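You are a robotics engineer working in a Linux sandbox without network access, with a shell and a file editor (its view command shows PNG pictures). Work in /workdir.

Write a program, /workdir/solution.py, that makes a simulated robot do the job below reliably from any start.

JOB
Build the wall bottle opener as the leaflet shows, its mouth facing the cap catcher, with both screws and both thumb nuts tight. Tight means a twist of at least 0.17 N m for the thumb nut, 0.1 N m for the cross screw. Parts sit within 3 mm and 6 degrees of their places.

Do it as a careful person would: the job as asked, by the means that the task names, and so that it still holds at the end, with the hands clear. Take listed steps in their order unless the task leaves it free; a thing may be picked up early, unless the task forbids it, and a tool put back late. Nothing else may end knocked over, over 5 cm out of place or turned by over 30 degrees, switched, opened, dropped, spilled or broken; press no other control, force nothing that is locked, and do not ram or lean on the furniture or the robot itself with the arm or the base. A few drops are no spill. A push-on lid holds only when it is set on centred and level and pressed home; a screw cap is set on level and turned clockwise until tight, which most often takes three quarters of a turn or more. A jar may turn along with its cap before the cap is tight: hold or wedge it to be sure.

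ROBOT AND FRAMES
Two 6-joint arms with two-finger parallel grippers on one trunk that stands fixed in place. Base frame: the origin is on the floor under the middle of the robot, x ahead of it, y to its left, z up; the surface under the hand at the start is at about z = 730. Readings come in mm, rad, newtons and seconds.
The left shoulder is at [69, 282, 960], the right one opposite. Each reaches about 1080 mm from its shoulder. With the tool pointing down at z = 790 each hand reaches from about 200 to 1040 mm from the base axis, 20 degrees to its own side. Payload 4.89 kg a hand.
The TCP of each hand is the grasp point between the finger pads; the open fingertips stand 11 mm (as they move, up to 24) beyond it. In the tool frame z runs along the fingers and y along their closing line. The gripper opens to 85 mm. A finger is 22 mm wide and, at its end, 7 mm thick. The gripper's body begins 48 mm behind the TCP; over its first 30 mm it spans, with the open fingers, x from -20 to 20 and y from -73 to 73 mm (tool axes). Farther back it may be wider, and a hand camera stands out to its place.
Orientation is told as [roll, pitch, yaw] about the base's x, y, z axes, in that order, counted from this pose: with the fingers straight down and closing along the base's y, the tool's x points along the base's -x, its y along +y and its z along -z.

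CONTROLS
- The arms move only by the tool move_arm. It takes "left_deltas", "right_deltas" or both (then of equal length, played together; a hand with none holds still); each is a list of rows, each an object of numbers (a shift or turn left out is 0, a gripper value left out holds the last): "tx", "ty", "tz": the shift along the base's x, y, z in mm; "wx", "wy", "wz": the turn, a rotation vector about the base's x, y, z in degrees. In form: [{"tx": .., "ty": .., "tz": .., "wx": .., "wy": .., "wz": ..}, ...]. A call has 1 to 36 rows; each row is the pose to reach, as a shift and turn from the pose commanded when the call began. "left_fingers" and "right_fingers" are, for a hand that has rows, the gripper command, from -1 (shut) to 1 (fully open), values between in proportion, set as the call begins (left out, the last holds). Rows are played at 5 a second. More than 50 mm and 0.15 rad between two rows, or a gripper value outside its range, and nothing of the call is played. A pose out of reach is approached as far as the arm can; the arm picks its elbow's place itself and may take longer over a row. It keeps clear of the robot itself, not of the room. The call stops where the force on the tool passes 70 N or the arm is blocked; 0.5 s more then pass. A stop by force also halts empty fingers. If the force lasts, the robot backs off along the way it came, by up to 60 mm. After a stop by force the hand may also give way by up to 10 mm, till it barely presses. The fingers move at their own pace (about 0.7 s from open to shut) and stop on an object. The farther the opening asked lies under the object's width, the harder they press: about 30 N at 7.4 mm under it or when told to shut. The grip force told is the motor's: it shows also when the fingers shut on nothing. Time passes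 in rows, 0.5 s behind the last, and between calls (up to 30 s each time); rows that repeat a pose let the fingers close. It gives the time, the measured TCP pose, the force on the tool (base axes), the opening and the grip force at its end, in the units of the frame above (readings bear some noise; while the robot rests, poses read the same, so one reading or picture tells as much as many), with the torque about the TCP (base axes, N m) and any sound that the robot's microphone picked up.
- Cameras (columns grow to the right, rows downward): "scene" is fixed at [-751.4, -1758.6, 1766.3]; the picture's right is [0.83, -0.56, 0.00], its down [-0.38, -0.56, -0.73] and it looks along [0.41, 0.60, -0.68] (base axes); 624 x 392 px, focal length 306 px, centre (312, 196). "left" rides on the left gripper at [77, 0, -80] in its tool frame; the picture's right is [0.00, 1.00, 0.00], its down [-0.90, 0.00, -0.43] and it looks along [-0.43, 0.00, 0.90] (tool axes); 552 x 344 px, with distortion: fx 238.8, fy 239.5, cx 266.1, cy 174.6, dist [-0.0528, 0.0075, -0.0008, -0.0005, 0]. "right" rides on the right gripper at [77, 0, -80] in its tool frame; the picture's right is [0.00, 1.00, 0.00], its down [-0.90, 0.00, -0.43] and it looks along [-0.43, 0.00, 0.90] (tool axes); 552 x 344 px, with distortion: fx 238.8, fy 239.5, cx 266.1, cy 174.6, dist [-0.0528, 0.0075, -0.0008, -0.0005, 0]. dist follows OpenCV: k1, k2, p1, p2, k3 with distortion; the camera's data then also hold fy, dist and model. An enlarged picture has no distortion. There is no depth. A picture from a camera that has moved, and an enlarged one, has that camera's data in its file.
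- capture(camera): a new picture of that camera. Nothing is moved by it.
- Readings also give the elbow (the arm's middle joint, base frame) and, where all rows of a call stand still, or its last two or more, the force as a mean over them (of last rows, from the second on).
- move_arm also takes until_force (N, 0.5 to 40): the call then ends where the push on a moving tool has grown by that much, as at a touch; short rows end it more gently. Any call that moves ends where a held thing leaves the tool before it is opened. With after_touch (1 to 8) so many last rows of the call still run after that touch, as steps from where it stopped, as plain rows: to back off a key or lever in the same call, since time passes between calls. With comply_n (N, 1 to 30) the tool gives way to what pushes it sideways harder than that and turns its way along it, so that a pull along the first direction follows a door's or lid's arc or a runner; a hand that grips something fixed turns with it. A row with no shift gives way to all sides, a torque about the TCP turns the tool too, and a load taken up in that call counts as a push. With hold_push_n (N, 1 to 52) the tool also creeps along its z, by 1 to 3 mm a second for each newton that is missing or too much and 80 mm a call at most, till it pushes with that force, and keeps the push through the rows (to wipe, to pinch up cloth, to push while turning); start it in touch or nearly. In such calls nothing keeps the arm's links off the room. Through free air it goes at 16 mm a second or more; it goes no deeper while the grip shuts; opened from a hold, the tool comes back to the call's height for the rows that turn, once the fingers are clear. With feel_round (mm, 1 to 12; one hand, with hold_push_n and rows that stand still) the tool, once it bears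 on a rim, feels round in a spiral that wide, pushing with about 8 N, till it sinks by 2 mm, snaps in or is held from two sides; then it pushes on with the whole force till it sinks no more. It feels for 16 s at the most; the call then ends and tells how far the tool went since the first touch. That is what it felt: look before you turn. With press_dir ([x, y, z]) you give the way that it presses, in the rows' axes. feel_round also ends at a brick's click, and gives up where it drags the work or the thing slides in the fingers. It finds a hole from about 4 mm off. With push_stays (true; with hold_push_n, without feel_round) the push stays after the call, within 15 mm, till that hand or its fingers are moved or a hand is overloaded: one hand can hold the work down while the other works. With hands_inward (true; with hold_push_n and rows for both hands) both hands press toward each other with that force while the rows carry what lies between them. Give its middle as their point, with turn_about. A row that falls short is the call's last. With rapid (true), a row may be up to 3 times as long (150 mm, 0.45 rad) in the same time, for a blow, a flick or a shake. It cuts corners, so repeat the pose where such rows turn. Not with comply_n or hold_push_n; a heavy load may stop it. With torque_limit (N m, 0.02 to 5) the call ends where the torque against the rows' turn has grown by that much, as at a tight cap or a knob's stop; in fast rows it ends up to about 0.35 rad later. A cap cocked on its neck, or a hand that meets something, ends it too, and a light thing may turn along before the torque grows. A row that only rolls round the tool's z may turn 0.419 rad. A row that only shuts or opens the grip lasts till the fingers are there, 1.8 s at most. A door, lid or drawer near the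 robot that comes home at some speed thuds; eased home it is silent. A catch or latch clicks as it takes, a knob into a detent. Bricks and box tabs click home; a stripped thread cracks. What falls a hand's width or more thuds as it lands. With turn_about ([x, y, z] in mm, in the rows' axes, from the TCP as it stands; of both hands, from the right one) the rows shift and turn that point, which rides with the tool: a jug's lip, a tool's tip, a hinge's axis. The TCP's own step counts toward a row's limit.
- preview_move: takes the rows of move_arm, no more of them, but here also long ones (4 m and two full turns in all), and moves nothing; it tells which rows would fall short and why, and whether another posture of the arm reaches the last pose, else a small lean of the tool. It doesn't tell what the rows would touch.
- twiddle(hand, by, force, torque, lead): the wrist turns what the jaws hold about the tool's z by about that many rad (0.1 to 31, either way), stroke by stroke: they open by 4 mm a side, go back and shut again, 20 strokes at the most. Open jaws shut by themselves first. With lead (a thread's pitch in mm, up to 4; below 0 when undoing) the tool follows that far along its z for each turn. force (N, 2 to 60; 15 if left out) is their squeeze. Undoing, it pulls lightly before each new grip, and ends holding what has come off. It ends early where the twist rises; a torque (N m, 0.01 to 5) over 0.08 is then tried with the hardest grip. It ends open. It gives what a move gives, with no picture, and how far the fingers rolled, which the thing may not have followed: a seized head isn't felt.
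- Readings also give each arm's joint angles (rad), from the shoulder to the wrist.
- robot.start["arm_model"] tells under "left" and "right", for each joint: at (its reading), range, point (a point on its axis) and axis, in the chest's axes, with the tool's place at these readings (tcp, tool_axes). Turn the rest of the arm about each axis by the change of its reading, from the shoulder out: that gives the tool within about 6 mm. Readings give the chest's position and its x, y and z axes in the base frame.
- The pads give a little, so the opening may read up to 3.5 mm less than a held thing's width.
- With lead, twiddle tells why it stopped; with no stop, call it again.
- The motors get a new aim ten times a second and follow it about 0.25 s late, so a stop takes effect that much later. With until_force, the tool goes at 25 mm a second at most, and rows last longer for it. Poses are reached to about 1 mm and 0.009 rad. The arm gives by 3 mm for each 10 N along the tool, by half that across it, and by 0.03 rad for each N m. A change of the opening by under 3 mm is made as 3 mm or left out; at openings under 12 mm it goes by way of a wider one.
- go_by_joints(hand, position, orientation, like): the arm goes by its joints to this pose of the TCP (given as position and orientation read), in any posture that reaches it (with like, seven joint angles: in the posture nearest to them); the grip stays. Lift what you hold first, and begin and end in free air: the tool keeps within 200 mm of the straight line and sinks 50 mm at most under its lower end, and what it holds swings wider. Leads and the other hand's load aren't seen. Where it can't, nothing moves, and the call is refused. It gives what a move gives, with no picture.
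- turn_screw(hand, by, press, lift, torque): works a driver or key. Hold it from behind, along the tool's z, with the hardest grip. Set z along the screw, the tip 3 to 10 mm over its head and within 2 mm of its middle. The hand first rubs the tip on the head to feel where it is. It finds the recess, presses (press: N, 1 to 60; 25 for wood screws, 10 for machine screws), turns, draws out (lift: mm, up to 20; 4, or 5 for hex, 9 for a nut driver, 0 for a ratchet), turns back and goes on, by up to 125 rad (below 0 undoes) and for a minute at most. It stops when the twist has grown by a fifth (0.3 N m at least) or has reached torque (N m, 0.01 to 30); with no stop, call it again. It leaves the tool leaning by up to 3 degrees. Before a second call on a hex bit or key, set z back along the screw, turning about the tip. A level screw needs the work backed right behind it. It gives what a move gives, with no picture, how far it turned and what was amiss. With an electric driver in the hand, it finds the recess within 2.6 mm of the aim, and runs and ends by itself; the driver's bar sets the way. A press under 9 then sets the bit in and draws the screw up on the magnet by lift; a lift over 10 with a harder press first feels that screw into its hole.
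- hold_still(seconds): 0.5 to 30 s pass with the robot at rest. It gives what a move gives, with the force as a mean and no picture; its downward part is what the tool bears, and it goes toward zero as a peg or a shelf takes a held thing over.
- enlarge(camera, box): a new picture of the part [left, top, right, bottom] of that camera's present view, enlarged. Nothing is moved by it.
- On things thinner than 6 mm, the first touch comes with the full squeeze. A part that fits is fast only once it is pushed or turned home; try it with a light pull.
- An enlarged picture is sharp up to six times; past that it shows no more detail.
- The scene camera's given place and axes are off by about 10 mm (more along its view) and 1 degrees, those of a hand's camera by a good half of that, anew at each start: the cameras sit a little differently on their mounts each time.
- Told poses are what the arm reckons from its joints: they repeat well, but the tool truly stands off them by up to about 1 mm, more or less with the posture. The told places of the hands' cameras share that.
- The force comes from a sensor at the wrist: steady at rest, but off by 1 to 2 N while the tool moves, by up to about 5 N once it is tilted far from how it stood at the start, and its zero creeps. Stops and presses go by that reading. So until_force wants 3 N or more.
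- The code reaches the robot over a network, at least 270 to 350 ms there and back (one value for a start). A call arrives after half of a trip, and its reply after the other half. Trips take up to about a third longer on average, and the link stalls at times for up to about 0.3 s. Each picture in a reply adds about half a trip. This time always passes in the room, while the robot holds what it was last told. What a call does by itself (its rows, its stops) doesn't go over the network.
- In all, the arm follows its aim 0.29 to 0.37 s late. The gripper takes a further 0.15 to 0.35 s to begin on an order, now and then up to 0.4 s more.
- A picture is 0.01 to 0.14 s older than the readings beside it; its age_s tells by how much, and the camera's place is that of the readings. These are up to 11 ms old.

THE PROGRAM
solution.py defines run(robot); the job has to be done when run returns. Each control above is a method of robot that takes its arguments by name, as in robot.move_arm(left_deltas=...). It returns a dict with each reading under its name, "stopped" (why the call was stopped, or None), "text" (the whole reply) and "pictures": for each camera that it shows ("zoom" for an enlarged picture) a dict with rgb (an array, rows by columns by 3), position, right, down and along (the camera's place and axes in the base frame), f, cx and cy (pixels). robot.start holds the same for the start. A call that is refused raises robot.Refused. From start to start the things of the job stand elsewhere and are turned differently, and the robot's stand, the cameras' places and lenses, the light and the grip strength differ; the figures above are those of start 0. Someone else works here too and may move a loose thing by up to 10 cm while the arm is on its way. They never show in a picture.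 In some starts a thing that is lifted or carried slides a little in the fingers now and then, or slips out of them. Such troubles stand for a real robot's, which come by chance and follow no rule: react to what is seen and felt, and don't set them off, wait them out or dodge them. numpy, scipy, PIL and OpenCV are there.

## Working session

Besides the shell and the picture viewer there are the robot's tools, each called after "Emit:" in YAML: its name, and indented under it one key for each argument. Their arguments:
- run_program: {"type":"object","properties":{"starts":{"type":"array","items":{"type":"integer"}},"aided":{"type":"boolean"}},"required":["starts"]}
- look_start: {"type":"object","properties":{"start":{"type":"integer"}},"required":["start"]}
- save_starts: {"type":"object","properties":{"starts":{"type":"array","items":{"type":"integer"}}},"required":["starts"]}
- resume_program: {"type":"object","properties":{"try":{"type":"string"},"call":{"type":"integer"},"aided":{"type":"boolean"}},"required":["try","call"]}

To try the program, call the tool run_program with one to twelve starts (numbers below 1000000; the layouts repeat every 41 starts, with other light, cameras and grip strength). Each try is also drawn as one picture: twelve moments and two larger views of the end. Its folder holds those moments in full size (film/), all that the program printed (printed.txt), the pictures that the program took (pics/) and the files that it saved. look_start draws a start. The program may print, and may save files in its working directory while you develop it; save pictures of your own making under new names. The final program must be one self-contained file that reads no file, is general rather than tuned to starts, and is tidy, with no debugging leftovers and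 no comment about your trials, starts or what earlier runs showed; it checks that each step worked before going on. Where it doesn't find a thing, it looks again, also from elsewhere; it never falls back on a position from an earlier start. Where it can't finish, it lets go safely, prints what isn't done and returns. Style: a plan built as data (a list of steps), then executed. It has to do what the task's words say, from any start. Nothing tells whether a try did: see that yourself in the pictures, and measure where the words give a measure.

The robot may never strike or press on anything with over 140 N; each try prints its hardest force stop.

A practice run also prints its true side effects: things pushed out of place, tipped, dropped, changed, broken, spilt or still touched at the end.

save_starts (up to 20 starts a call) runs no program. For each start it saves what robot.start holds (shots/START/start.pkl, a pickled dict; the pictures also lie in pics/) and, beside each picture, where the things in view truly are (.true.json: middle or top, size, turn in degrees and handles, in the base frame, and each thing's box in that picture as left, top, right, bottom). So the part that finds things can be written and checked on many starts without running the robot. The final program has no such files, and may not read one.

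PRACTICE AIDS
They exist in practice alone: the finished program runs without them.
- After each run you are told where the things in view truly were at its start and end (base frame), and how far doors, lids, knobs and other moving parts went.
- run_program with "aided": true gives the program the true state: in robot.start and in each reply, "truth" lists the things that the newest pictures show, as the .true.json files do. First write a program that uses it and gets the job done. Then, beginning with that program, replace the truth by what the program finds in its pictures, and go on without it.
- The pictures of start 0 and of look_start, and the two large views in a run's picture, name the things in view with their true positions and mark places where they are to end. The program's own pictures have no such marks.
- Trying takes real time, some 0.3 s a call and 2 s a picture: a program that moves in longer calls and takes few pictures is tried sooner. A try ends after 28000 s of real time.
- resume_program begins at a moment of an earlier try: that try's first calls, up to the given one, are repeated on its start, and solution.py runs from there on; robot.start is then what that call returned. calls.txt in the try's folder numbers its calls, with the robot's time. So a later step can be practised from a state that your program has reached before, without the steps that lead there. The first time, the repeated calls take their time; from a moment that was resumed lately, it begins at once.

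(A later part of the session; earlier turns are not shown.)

```bash
cd /workdir && cat src/h_jobs.py src/i_run.py dev/devtools.py
```

```text
# ---------------------------------------------------------------------------------------------------------------------
# The jobs
# ---------------------------------------------------------------------------------------------------------------------

SCREW_TORQUE, NUT_TORQUE = 0.18, 0.25
SCREW_TRAVEL, NUT_TRAVEL = 6.2, STUD_TOP - SLAT_TOP


@dataclass
class Recess:
    """An opening that a part's foot has to enter: the height of its rim over the part's place, the foot's half sizes, the
    tilts that put one corner ahead along x and y, the height at which the part counts as in, and the corners that may lead."""
    rim: float
    half: tuple
    tilts: tuple
    inside: float = 0.0
    corners: tuple = ((1, 1), (1, -1), (-1, 1), (-1, -1))


@dataclass(eq=False)
class Step:
    """What to do and how to tell that it is done. For a part: its place in the board's frame, the recesses that it
    enters, and how far above its place it may stand till it is screwed down. The work can go on without a step that is
    not vital."""
    text: str
    do: object
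    done: object
    kind: Kind = None
    place: np.ndarray = None
    recesses: tuple = ()
    travel: float = 0.0
    vital: bool = True

    def goals(self, bench):
        return [shifted(bench.board.pose @ self.place, Z * h) for h in np.linspace(self.travel, 0, 4 if self.travel else 1)]


def survey(bench, _):
    """Finds the board, sets both cameras right by it, and then finds everything else."""
    def add(kind, needed=True):
        thing = Thing(kind, pose(MEETING), lost=True)
        bench.spot(thing, views)
        if needed or not thing.lost:
            bench.things.append(thing)
        return thing

    bench.things = []
    views = bench.overview()
    if add(BOARD).lost:
        raise Setback("the backboard is not to be seen")
    add(LEAFLET, needed=False)
    for hand in bench.hands[::-1]:
        bench.calibrate(hand, first=hand is bench.hands[-1])
    for view in views:
        view.mount()
    bench.things = [bench.board]
    add(LEAFLET, needed=False)
    rack = add(RACK, needed=False)
    for kind in (SIDE, SIDE, BOTTOM) if rack.lost else ():
        add(kind)
    if not rack.lost:
        bench.things += panels_in(bench, rack, views)
    for kind in (NUT_BOARD, SCREW_BLOCK):
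        add(kind, needed=False)
    for kind in (OPENER, SLAT, SLAT, DRIVER, NUT, NUT, SCREW, SCREW):
        add(kind)
    bench.surveyed = True
    DEV.surveyed(bench)  # DEV


def panels_in(bench, rack, views):
    """The three panels in their rack; the bottom is the one that best fits the smaller outline."""
    slots = [rack.pose @ pose((x, 0, RACK_FLOOR)) for x in (-RACK_PITCH, 0, RACK_PITCH)]
    fits = [[bench.fit(Thing(kind, T), views, (2, 2, 0, 0, 0, 2)) for kind in (SIDE, BOTTOM)] for T in slots]
    odd = np.argmax([bottom.support - side.support for side, bottom in fits])
    return [Thing(BOTTOM, bottom.pose) if i == odd else Thing(SIDE, side.pose) for i, (side, bottom) in enumerate(fits)]


def driving_pose(hand, tip):
    """The tool's pose with the driver upright and its tip at a point."""
    return pose(tip + Z * DRIVER_BUTT[0].tool[2, 3], tool_axes(hand.heading(tip)))


def driving_spare(bench, hand):
    """How much reach a hand has to spare with the driver over the screws."""
    poses = np.array([driving_pose(hand, apply(bench.board.pose, (POCKET_X, y, 50))) for y in both(SCREW_Y)])
    return next((spare for spare in range(40, -100, -2) if hand.reaches(poses, spare).all()), -100)


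def draw_board_near(bench, point, distance):
    """Draws a point of the board toward the hand that is nearer to it."""
    bench.inspect(bench.board)
    hand = min(bench.hands, key=lambda hand: np.linalg.norm(apply(bench.board.pose, point) - hand.base))
    bench.shove(bench.board, apply(bench.board.pose, [point + X * x for x in (0, -25, 25, -50, 50)]), distance, [hand])
    bench.inspect(bench.board)


def see_board(bench, views):
    seen = bench.fit(bench.board, views, (5, 5, 0.3, 0, 0, 3))
    DEV.seen("board", bench.board, seen)  # DEV
    if seen.support > 0.45:
        bench.board.pose = seen.pose
    return seen.support > 0.45


def sight(bench, hand, place, T):
    """Brings the load to a pose over its place, and there finds the board and the load afresh."""
    for _ in range(4):
        tool = bench.board.pose @ place @ T @ inv(hand.load.held)
        there = gap(tool, hand.aim)[0] < 75
        if there:
            hand.move(tool, step=12 if gap(tool, hand.aim)[0] > 30 else 6)
        else:
            bench.travel(hand, shifted(tool, Z * np.clip(STUD_TOP + 12 - (place @ T)[2, 3], 15, 62)))
        if not see_board(bench, [hand.look(apply(bench.board.pose, place[:3, 3]), 200)]):
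            bench.inspect(bench.board)
        elif there:
            return bench.check_load(hand)
        else:
            bench.check_load(hand)
    raise Setback("the board is not where it was seen")


def aim_at(bench, hand, place, rim):
    sight(bench, hand, place, pose(Z * (rim + 10)))
    hand.settle(bench.board.pose @ place @ pose(Z * (rim + 4)) @ inv(hand.load.held))


def over(bench, hand, place):
    """The load's pose, counted from its place."""
    return inv(bench.board.pose @ place) @ hand.pose @ hand.load.held


def back_off(bench, hand, place, height):
    hand.move(shifted(hand.pose, Z * max(height - over(bench, hand, place)[2, 3], 3)), step=6)


def corner_first(bench, hand, place, recess, choice):
    """Lowers one corner of the load into a recess, pushes it sideways into the recess's corner and levels the load."""
    margin, dipped = 1.8, recess.rim - 1.8

    def tilted(signs, share, outward, height):
        corner = vec(*(signs * recess.half), 0)
        R = turn(share * vec(-signs[1] * recess.tilts[1], signs[0] * recess.tilts[0], 0))
        return pose(corner + vec(*(outward * signs * np.sign(recess.tilts)), height), R) @ pose(-corner)

    def tools(*poses):
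        return np.array([bench.board.pose @ place @ T @ inv(hand.load.held) for T in poses])

    def ease_of(signs):
        ends = tools(tilted(signs, 1, 0, recess.rim + 30), tilted(signs, 1, 0, dipped))
        room = bench.relief().room(hand, ends, hand.opening, hand.opening).min()
        return 100 * (hand.reaches(ends).all() and room > 1) + 10 * hand.reaches(ends, 20).all() - ends[0, 2, 2] + min(room, 10) / 10

    corners = sorted(vec(*recess.corners), key=ease_of, reverse=True)
    corners = corners[:1] + [signs for signs in corners[1:] if ease_of(signs) > 100]
    signs = corners[choice % len(corners)]
    sight(bench, hand, place, tilted(signs, 1, -margin, recess.rim + 9))
    path = [tilted(signs, 1, -margin, dipped + h) for h in (7, 4, 2, 0.5, 0, 0)]
    path += [tilted(signs, 1, margin * s, dipped) for s in (-0.5, 0, 0.5, 1, 1)]
    path += [tilted(signs, 1 - s, margin, dipped - s * min(recess.rim / 3, 3)) for s in np.linspace(0.125, 1, 8)]
    path += [tilted(signs, 0, margin * s, recess.inside + h) for s, h in ((0.8, 0), (0.4, -1.5), (0, -1.5), (0, -1.5))]
    hand.play(list(tools(*path)), pressing=True, until_force=25)


def press_in(bench, hand, place, recess):
    """Gets the load into a close recess, by turns corner first and straight down, till it is seen to be in all round."""
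    foot = corners_of(block(*map(both, recess.half), (0, 0)))

    def is_in():
        if over(bench, hand, place)[2, 3] < recess.inside + 3:
            bench.check_load(hand)
        highest = apply(over(bench, hand, place), foot)[:, 2].max() - recess.inside
        DEV.log("press_in", hand.load.thing.kind.name, recess.rim, attempt, "highest", highest, "at", over(bench, hand, place)[:3, 3], "force", hand.force)  # DEV
        return highest < max(2.0, (recess.rim - recess.inside) / 2)

    for attempt in range(10):
        if attempt % 2 == 0:
            corner_first(bench, hand, place, recess, attempt // 2)
        else:
            aim_at(bench, hand, place, recess.rim)
            hand.feel(-Z * (recess.rim - recess.inside + 6.5), 4, step=1.5)
        if is_in():
            return
        hand.wiggle(1.5 + 0.5 * (attempt // 2 % 3), 0.8)
        hand.feel(-Z * (over(bench, hand, place)[2, 3] - recess.inside + 2.5), 4, step=1.5)
        if is_in():
            return
        back_off(bench, hand, place, recess.rim + 9)
    raise Setback(f"the {hand.load.thing.kind.name} would not go in")


def lower(bench, hand, place, rim, twist=0.0):
    """Lowers the load from over the rim of a hole or the top of a stud, and wiggles it till it is down."""
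    for _ in range(3):
        aim_at(bench, hand, place, rim)
        for width in (1.2, 1.8, 2.4, None):
            hand.feel(-Z * (over(bench, hand, place)[2, 3] + 3.5), 4, step=2.5)
            DEV.log("lower", hand.load.thing.kind.name, "at", over(bench, hand, place)[:3, 3], "force", hand.force)  # DEV
            if over(bench, hand, place)[2, 3] < 1.8:
                return
            if width:
                hand.wiggle(width, twist)
        back_off(bench, hand, place, rim + 10)
    raise Setback(f"the {hand.load.thing.kind.name} would not go in")


def pick(bench, step):
    """Takes up a part for a step and tells with which hand; None if the part is found to be in its place."""
    put_driver_down(bench)
    kind = step.kind
    thing = min((t for t in bench.all(kind) if t.place is None), key=lambda t: (not t.lost, t.home is None, t.middle[0]))

    def finish(relief):
        return hold_costs(relief, bench.hands, step.goals(bench)[0], kind, hardness=2)[0] + kind.unfit

    for _ in range(3):
        if np.isinf(finish(bench.relief(thing))).all():
            draw_board_near(bench, step.place[:3, 3], 18)
    goals = step.goals(bench)
    hand = bench.fetch(thing, finish, goals)
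    if hand is None:
        thing.place = shifted(step.place, Z * step.travel)
    elif bench.face(hand, goals[:1], hardness=2) is None:
        raise Setback(f"the {kind.name} sits badly in the fingers")
    return hand


def confirm(bench, step, thing):
    """Looks whether a part is in its place, and tells how far above it; if it is not, the part counts as loose again."""
    last = thing.pose
    views = bench.look_at(thing.middle, 2 * thing.kind.radius + 70)
    if not views:
        raise Setback(f"no hand can look at the {thing.kind.name}")
    if see_board(bench, views):
        bench.align(views)
    goals, reaches = step.goals(bench), (2, 1.5, 1, 0.6) if thing.kind.turned else (4, 3, 2, 1, 0.7)
    seen = max((bench.fit(thing, views, (2, 2, 2, 4, 4, 4), reaches, T) for T in goals + [last]), key=lambda f: f.support)
    DEV.confirmed(bench, thing, seen, goals)  # DEV
    if seen.support < 0.3 or not any(sits_at(thing.kind, seen.pose, goal) for goal in goals):
        thing.pose, thing.place = seen.pose, None
        raise Setback(f"the {thing.kind.name} is not in its place")
    return (apply(seen.pose, thing.kind.middle) - apply(goals[-1], thing.kind.middle))[2]


def leave(bench, step, hand):
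    thing = hand.load.thing
    bench.let_go(hand, 7)
    thing.place = shifted(step.place, Z * step.travel)
    confirm(bench, step, thing)


def is_fitted(bench, step):
    return bench.fitted(step.kind, step.place) is not None


def is_tight(bench, step):
    return is_fitted(bench, step) and bench.fitted(step.kind, step.place).tight


def seat_part(bench, step):
    hand = pick(bench, step)
    if hand:
        for recess in step.recesses:
            press_in(bench, hand, step.place, recess)
        leave(bench, step, hand)


def lay_slat(bench, step):
    hand = pick(bench, step)
    if hand:
        lower(bench, hand, step.place, STUD_TOP - NOTCH_FLOOR, twist=1.0)
        leave(bench, step, hand)


def set_screw(bench, step):
    hand = pick(bench, step)
    if hand:
        lower(bench, hand, shifted(step.place, Z * step.travel), FLANGE + 0.5)
        leave(bench, step, hand)


def take_driver(bench):
    """Gets the driver into the fingers, from behind, of a hand that reaches the screws. The other hand gives it that way,
    holding it by its collar."""
    if not bench.holder(DRIVER):
        for least in (8, 2, 2, None):
            spares = np.array([[driving_spare(bench, bench.other(hand))] for hand in bench.hands])
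            if least and spares.max() < least:
                draw_board_near(bench, X * POCKET_X, min(18 - spares.max(), 35))
        costs = np.where(spares >= 0, np.maximum(24 - spares, 0) / 4, np.inf) + DRIVER.unfit
        bench.hand_over(bench.fetch(bench.all(DRIVER)[0], lambda _: costs), DRIVER_BUTT)
    return bench.holder(DRIVER)


def put_driver_down(bench):
    hand = bench.holder(DRIVER)
    if hand:
        home = hand.load.thing.home
        costs, _ = holds(bench.relief(), bench.other(hand), home, DRIVER, DRIVER_COLLAR)
        grips = [grip for grip, cost in zip(DRIVER_COLLAR, costs) if cost <= costs.min() + 0.3]
        bench.lay(bench.hand_over(hand, grips), home)
        bench.inspect(bench.all(DRIVER)[0])


def driver_is_back(bench, _):
    return not bench.holder(DRIVER) and all(
        driver.home is None or not driver.lost and angle_between(driver.pose[:3, 2], driver.home[:3, 2]) < 15
        and np.linalg.norm(driver.middle - apply(driver.home, DRIVER.middle)) < 25 for driver in bench.all(DRIVER))


def return_driver(bench, step):
    driver = bench.all(DRIVER)[0]
    put_driver_down(bench)
    if not driver_is_back(bench, step):
        hand = bench.fetch(driver, lambda relief: hold_costs(relief, bench.hands, driver.home, DRIVER)[0], [driver.home])
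        if hand:
            bench.lay(hand, driver.home)
            bench.inspect(driver)


def poise(bench, hand, point):
    """Brings the driver's tip to a point in the board's frame, with the tool upright."""
    def tool(lift):
        tip = apply(bench.board.pose, point + Z * lift)
        R = tool_axes(hand.heading(tip))
        return pose(tip - R @ hand.load.held[:3, 3], R)

    for _ in range(3):
        if gap(tool(14), hand.aim)[0] > 25:
            bench.travel(hand, tool(14))
        if see_board(bench, [hand.look(apply(bench.board.pose, point), 200)]):
            bench.check_load(hand)
            hand.move(tool(6), step=6)
            return hand.settle(tool(0))
        bench.inspect(bench.board)
    raise Setback("the board is not where it was seen")


def drive_screw(bench, step):
    """Turns a screw till it twists back and the driver's tip is as low as the head of a screw that is home."""
    screw, hand, idle = bench.fitted(SCREW, step.place), take_driver(bench), 0
    for _ in range(10):
        to_go = screw.place[2, 3] - step.place[2, 3]
        poise(bench, hand, apply(step.place, Z * (SCREW_LENGTH + 8 + to_go / 3)))
        if np.hypot(*hand.load.held[:2, 3]) > 7:
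            bench.hand_over(bench.hand_over(hand, DRIVER_COLLAR[:2]), DRIVER_BUTT)
            continue
        reply = hand.use("turn_screw", by=80, press=10, lift=4, torque=SCREW_TORQUE)
        DEV.log("turn_screw", "tip", over(bench, hand, step.place)[:3, 3], "held", hand.load.held[:3, 3], DEV.said(reply))  # DEV
        screw.tight = "twist" in (reply["stopped"] or "") and -1 < over(bench, hand, step.place)[2, 3] - SCREW_LENGTH < 7.3
        screw.place = shifted(step.place, Z * (0 if screw.tight else max(to_go - reply["turned"] / (2 * np.pi), 0)))
        hand.move(shifted(hand.aim, Z * 18), step=6)
        if screw.tight:
            return
        idle = idle + 1 if reply["turned"] < 2 else 0
        if idle == 3:
            break
    put_driver_down(bench)
    confirm(bench, step, screw)
    raise Setback("the screw would not go tight")


def offer_nut(bench, hand, step):
    """Sets the nut that is held on the top of its stud."""
    aim_at(bench, hand, step.place, step.travel)
    held = hand.load.held
    if np.hypot(*apply(held, NUT.middle)[:2]) > 2 or angle_between(held[:3, 2], -Z) > 5:
        raise Setback("the thumb nut sits badly in the fingers")
    hand.feel(-Z * 9, 3.5, step=2)
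    DEV.log("nut at", over(bench, hand, step.place)[:3, 3], "held", held[:3, 3], angle_between(held[:3, 2], -Z))  # DEV
    hand.load.thing.place, hand.load = shifted(step.place, Z * step.travel), None


def reach_for_nut(bench, step):
    """Brings a hand's open fingers round a nut that is on its stud."""
    nut = bench.fitted(NUT, step.place)
    place = shifted(step.place, Z * max(confirm(bench, step, nut), 0))
    costs, tools = hold_costs(bench.relief(nut), bench.hands, bench.board.pose @ place, NUT)
    h, g = np.unravel_index((costs + NUT.unfit).argmin(), costs.shape)
    hand, on_board = bench.hands[h], inv(bench.board.pose) @ tools[h, g]
    bench.travel(hand, shifted(tools[h, g], Z * 35), 40)
    see_board(bench, [hand.look(nut.middle, 200)])
    hand.settle(shifted(bench.board.pose @ on_board, Z * 16))
    hand.feel(-Z * 16)
    return hand


def fit_nut(bench, step):
    hand = None if is_fitted(bench, step) else pick(bench, step)
    if hand:
        offer_nut(bench, hand, step)
    else:
        hand = reach_for_nut(bench, step)
    for _ in range(5):
        reply = hand.use("twiddle", by=25, lead=1.0, torque=NUT_TORQUE)
        DEV.log("twiddle", hand.opening, DEV.said(reply))  # DEV
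        if reply["stopped"] or hand.opening < 25:
            break
    hand.fingers(40)
    hand.move(shifted(hand.aim, Z * 35), step=12)
    nut = bench.fitted(NUT, step.place)
    height = confirm(bench, step, nut)
    if height > 1.3 or "torque" not in (reply["stopped"] or ""):
        raise Setback("the thumb nut is not tight")
    nut.place, nut.tight = step.place, True


# ---------------------------------------------------------------------------------------------------------------------
# The plan
# ---------------------------------------------------------------------------------------------------------------------

TRIES = 8
SCREW_PLACES = [flat(POCKET_X, y, POCKET_FLOOR + FLANGE - SCREW_SHANK) for y in both(SCREW_Y)]
POCKET = Recess(BOARD_TOP - POCKET_FLOOR, (26, 40), (3, 2.5))
SIDE_GROOVE = Recess(BOARD_TOP - GROOVE_FLOOR, (5, 52), (13, 2.5))
BETWEEN_SIDES = Recess(NOTCH_FLOOR - GROOVE_FLOOR, (5, 46.5), (0, 3), inside=40)
BOTTOM_GROOVE = Recess(BOARD_TOP - GROOVE_FLOOR, (5, 46.5), (13, 0), corners=((1, 1), (1, -1)))


def pair(text, do, done, kind, places, *more, **named):
    return [Step(text.format(which), do, done, kind, place, *more, **named) for which, place in zip(("first", "second"), places)]


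PLAN = [
    Step("look over the table", survey, lambda bench, _: bench.surveyed),
    Step("seat the opener in its pocket", seat_part, is_fitted, OPENER, flat(POCKET_X, 0, POCKET_FLOOR), (POCKET,)),
    *pair("set the {} screw in its hole", set_screw, is_fitted, SCREW, SCREW_PLACES, travel=SCREW_TRAVEL),
    *pair("drive the {} screw tight", drive_screw, is_tight, SCREW, SCREW_PLACES, travel=SCREW_TRAVEL),
    Step("put the screwdriver back", return_driver, driver_is_back, vital=False),
    *pair("stand the {} side panel in its groove", seat_part, is_fitted, SIDE,
          [flat(SIDE_X, y, GROOVE_FLOOR, 90) for y in both(SIDE_Y)], (SIDE_GROOVE,)),
    Step("stand the bottom panel in its groove", seat_part, is_fitted, BOTTOM, flat(BOTTOM_X, 0, GROOVE_FLOOR),
         (BETWEEN_SIDES, BOTTOM_GROOVE)),
    *pair("lay the {} slat over its stud", lay_slat, is_fitted, SLAT, [flat(x, 0, NOTCH_FLOOR) for x in STUDS_X]),
    *pair("run the {} thumb nut tight", fit_nut, is_tight, NUT, [flat(x, 0, SLAT_TOP) for x in STUDS_X], travel=NUT_TRAVEL,
          vital=False),
]


def free_hands(bench):
    """Lays aside what a setback has left in the hands, but for a driver that is ready for work."""
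    for hand in bench.hands:
        if hand.load and hand.load.grip not in DRIVER_BUTT:
            bench.lay(hand)


def stand_clear(bench):
    for _ in range(3):
        with suppress(Setback, bench.robot.Refused):
            free_hands(bench)
            put_driver_down(bench)
            for hand in bench.hands:
                bench.park(hand)
            return


def run(robot):
    """Always takes the first step that is not done, so that what has come undone is done again."""
    bench, tries = Bench(robot), Counter()
    while True:
        step = next((step for step in PLAN if (step.vital or tries[step] < TRIES) and not step.done(bench, step)), None)
        if step is None or tries[step] == TRIES:
            break
        tries[step] += 1
        DEV.step(bench, step)  # DEV
        try:
            free_hands(bench)
            step.do(bench, step)
        except (Setback, robot.Refused) as trouble:
            print(f"Could not {step.text}: {trouble}.")
            DEV.trouble(trouble)  # DEV
        except Exception as trouble:  # DEV
            DEV.trouble(trouble, True)  # DEV
    stand_clear(bench)
    undone = [step.text for step in PLAN if not step.done(bench, step)]
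    print("Not done: " + "; ".join(undone) + "." if undone else "The bottle opener is built.")
    DEV.end(bench)  # DEV


class Dev:
    """Development only."""
    NAMES = {'oak backboard': BOARD, 'cast opener': OPENER, 'notched catcher side': SIDE, 'catcher bottom': BOTTOM, 'front slat': SLAT, 'cross screw': SCREW,
             'thumb nut': NUT, 'cross screwdriver': DRIVER, 'panel rack': RACK, 'screw block': SCREW_BLOCK, 'nut board': NUT_BOARD, 'wall opener leaflet': LEAFLET}

    def __init__(self):
        import time
        np.set_printoptions(precision=2, suppress=True, linewidth=250)
        self.truth, self.latest, self.n, self.t, self.calls, self.lines = {}, [], 0, 0, 0, open('log.txt', 'w')
        self.data, self.clock = open('data.pkl', 'wb'), time.process_time

    def dump(self, **k):
        import pickle
        pickle.dump(k, self.data); self.data.flush()

    def log(self, *a):
        print(f'[{self.t:.0f}s v{self.n}]', *[round(float(v), 2) if isinstance(v, (float, np.floating)) else v for v in a], file=self.lines, flush=True)

    def call(self, hand, options, reply):
        self.t = reply['time']
        sound = [l for l in reply['text'].split('\n') if 'sound' in l or 'heard' in l or 'microphone' in l]
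        if reply['stopped'] and ('until_force' not in options or 'left the tool' in reply['stopped']) or sound:
            self.log('CALL', hand.side, {k: v for k, v in options.items() if 'deltas' not in k}, reply['stopped'], sound, 'at', hand.pose[:3, 3])

    def short(self, hand, path):
        T = path[-1]
        middle, ahead, link = hand.wrist(T)
        rows = [dict(zip(("tx", "ty", "tz", "wx", "wy", "wz"), map(float, np.r_[T[:3, 3] - hand.aim[:3, 3], rotvec_of(T[:3, :3] @ hand.aim[:3, :3].T)])))]
        self.log('SHORT', hand.side, 'goal', T[:3, 3], T[:3, 2], 'at', hand.pose[:3, 3], 'force', hand.force, 'wrist', middle, 'joints', np.array(hand.reply.get(hand.side + '_joint angles', [])),
                 hand.robot.preview_move(**{hand.side + '_deltas': rows})['text'][:200])

    def picture(self, hand, reply):
        self.note(reply)
        self.n += 1
        self.dump(what='view', n=self.n, pic={k: v for k, v in reply['pictures']['zoom'].items() if k != 'rgb'}, lens=hand.lens_error, opening=hand.opening,
                  side=hand.side, pose=hand.pose, offset=hand.offset, colour=hand.table_colour, truth=reply.get('truth'))

    def note(self, reply):
        self.latest = reply.get('truth') or []
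        for t in self.latest:
            for k in [k for k in self.truth if k[0] == t['name'] and np.linalg.norm(np.subtract(k[1], t['centre'])) < 8]:
                del self.truth[k]
            self.truth[t['name'], tuple(t['centre'])] = t

    def error(self, kind, T, pool=None):
        ts = [t for t in (self.latest if pool is None else pool) if self.NAMES.get(t['name']) is kind]
        if not ts:
            return ''
        m = apply(T, kind.middle)
        t = min(ts, key=lambda t: np.linalg.norm(m - t['centre']))
        yaw = heading_of(T[:3, 2]) + 180 if kind in (SCREW, DRIVER) else yaw_of(T)
        return f"err {np.round(m - t['centre'], 1)} yaw {wrap(yaw - t['yaw'], 360 if kind in (BOARD, OPENER, SCREW, DRIVER) else 180):.0f} tilt {angle_between(T[:3, 2], Z):.0f}/{t['tilt']}"

    def fit(self, thing, views, start, result):
        self.dump(what='fit', n=self.n, kind=thing.kind.name, pose=result.pose, start=start, support=result.support, count=result.count, views=len(views))

    def loaded(self, hand, seen, before):
        k = hand.load.thing.kind
        self.log('  load', k.name, 'support', seen.support, seen.count, 'slid', apply(hand.load.held, k.middle) - apply(before, k.middle),
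                 rotvec_of(hand.load.held[:3, :3] @ before[:3, :3].T), self.error(k, seen.pose))
        self.dump(what='best', n=self.n, kind=k.name, pose=seen.pose)

    def seen(self, tag, thing, seen):
        self.log('  ' + tag, thing.kind.name, 'support', seen.support, seen.count, 'moved', apply(seen.pose, thing.kind.middle) - thing.middle, self.error(thing.kind, seen.pose))
        self.dump(what='best', n=self.n, kind=thing.kind.name, pose=seen.pose)

    def recognised(self, bench, thing, views, found, starts):
        best = max(found, key=lambda e: e[0])
        self.log('recognised', thing.kind.name, views[0].hand.side, 'support', best[1], 'fill', best[2], 'at', apply(best[3], thing.kind.middle).round(), self.error(thing.kind, best[3]),
                 'scores', np.array([f[0] for f in found]))
        self.dump(what='best', n=self.n, kind=thing.kind.name, pose=best[3])
        self.dump(what='state', n=self.n, index=bench.things.index(thing), rough=starts[0][0], things=[(t.kind.name, t.pose, t.place, t.lost) for t in bench.things])

    def surveyed(self, bench):
        for t in bench.things:
            self.log('  survey', t.kind.name, 'LOST' * t.lost, t.middle.round(), self.error(t.kind, t.pose, list(self.truth.values())))
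        self.dump(what='state', n=self.n, things=[(t.kind.name, t.pose, t.place, t.lost) for t in bench.things])

    def confirmed(self, bench, thing, seen, goals):
        k = thing.kind
        T = nearest_twin(k, seen.pose, goals[-1])
        self.log('confirm', k.name, 'support', seen.support, seen.count, 'off', apply(seen.pose, k.middle) - apply(T, k.middle), rotvec_of(seen.pose[:3, :3] @ T[:3, :3].T), self.error(k, seen.pose))
        self.dump(what='best', n=self.n, kind=k.name, pose=seen.pose)

    def said(self, reply):
        self.t = reply['time']
        skip = ('time', 'left_', 'right_', 'chest', 'truth', 'left joints', 'right joints', '- ', 'stopped')
        return repr(reply['stopped']) + ' | ' + ' '.join(l for l in reply['text'].split('\n') if not l.startswith(skip))[:300]

    def leg(self, thing, leg, blocker):
        if blocker:
            return self.log('leg', thing.kind.name, 'BLOCKED by', blocker.kind.name)
        if leg is None:
            return self.log('leg', thing.kind.name, 'NONE')
        self.log('leg', thing.kind.name, leg.hand.side, 'grip', thing.kind.grips.index(leg.grip), 'last' if leg.stop is None else 'stop at %s' % leg.stop[:3, 3].round(),
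                 'lean', round(angle_between(leg.tool[:3, 2], -Z)))

    def step(self, bench, step):
        self.log('STEP', step.text, 'cpu', round(self.clock()))

    def trouble(self, trouble, bug=False):
        import traceback
        where = ' < '.join(f'{f.name}:{f.lineno}' for f in traceback.extract_tb(trouble.__traceback__)[:0:-1])
        self.log('BUG' if bug else 'SETBACK', repr(trouble)[:300], where)
        if bug:
            print('BUG', repr(trouble)[:200], where)

    def end(self, bench):
        self.log('END', 'cpu', round(self.clock()))

    def things(self):
        out = []
        for t in self.truth.values():
            c, k = vec(*t['centre']), self.NAMES.get(t['name'])
            if k is LEAFLET:
                out.append(Thing(LEAFLET, flat(c[0] - 96.5, c[1], TABLE)))
            elif k:
                tilt = Y * t['tilt'] if k is NUT else k.rests[0]
                R = turn(Z * (t['yaw'] + 180 * (k in (SCREW, DRIVER)))) @ turn(tilt)
                T = k.lying(R, c[0], c[1], 738 if k in (SIDE, BOTTOM) else TABLE)
                lift = c[2] - apply(T, k.middle)[2]
                out.append(Thing(k, shifted(T, Z * lift * (k in (NUT, SCREW) and lift > 4))))
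        return out


DEV = Dev()
```

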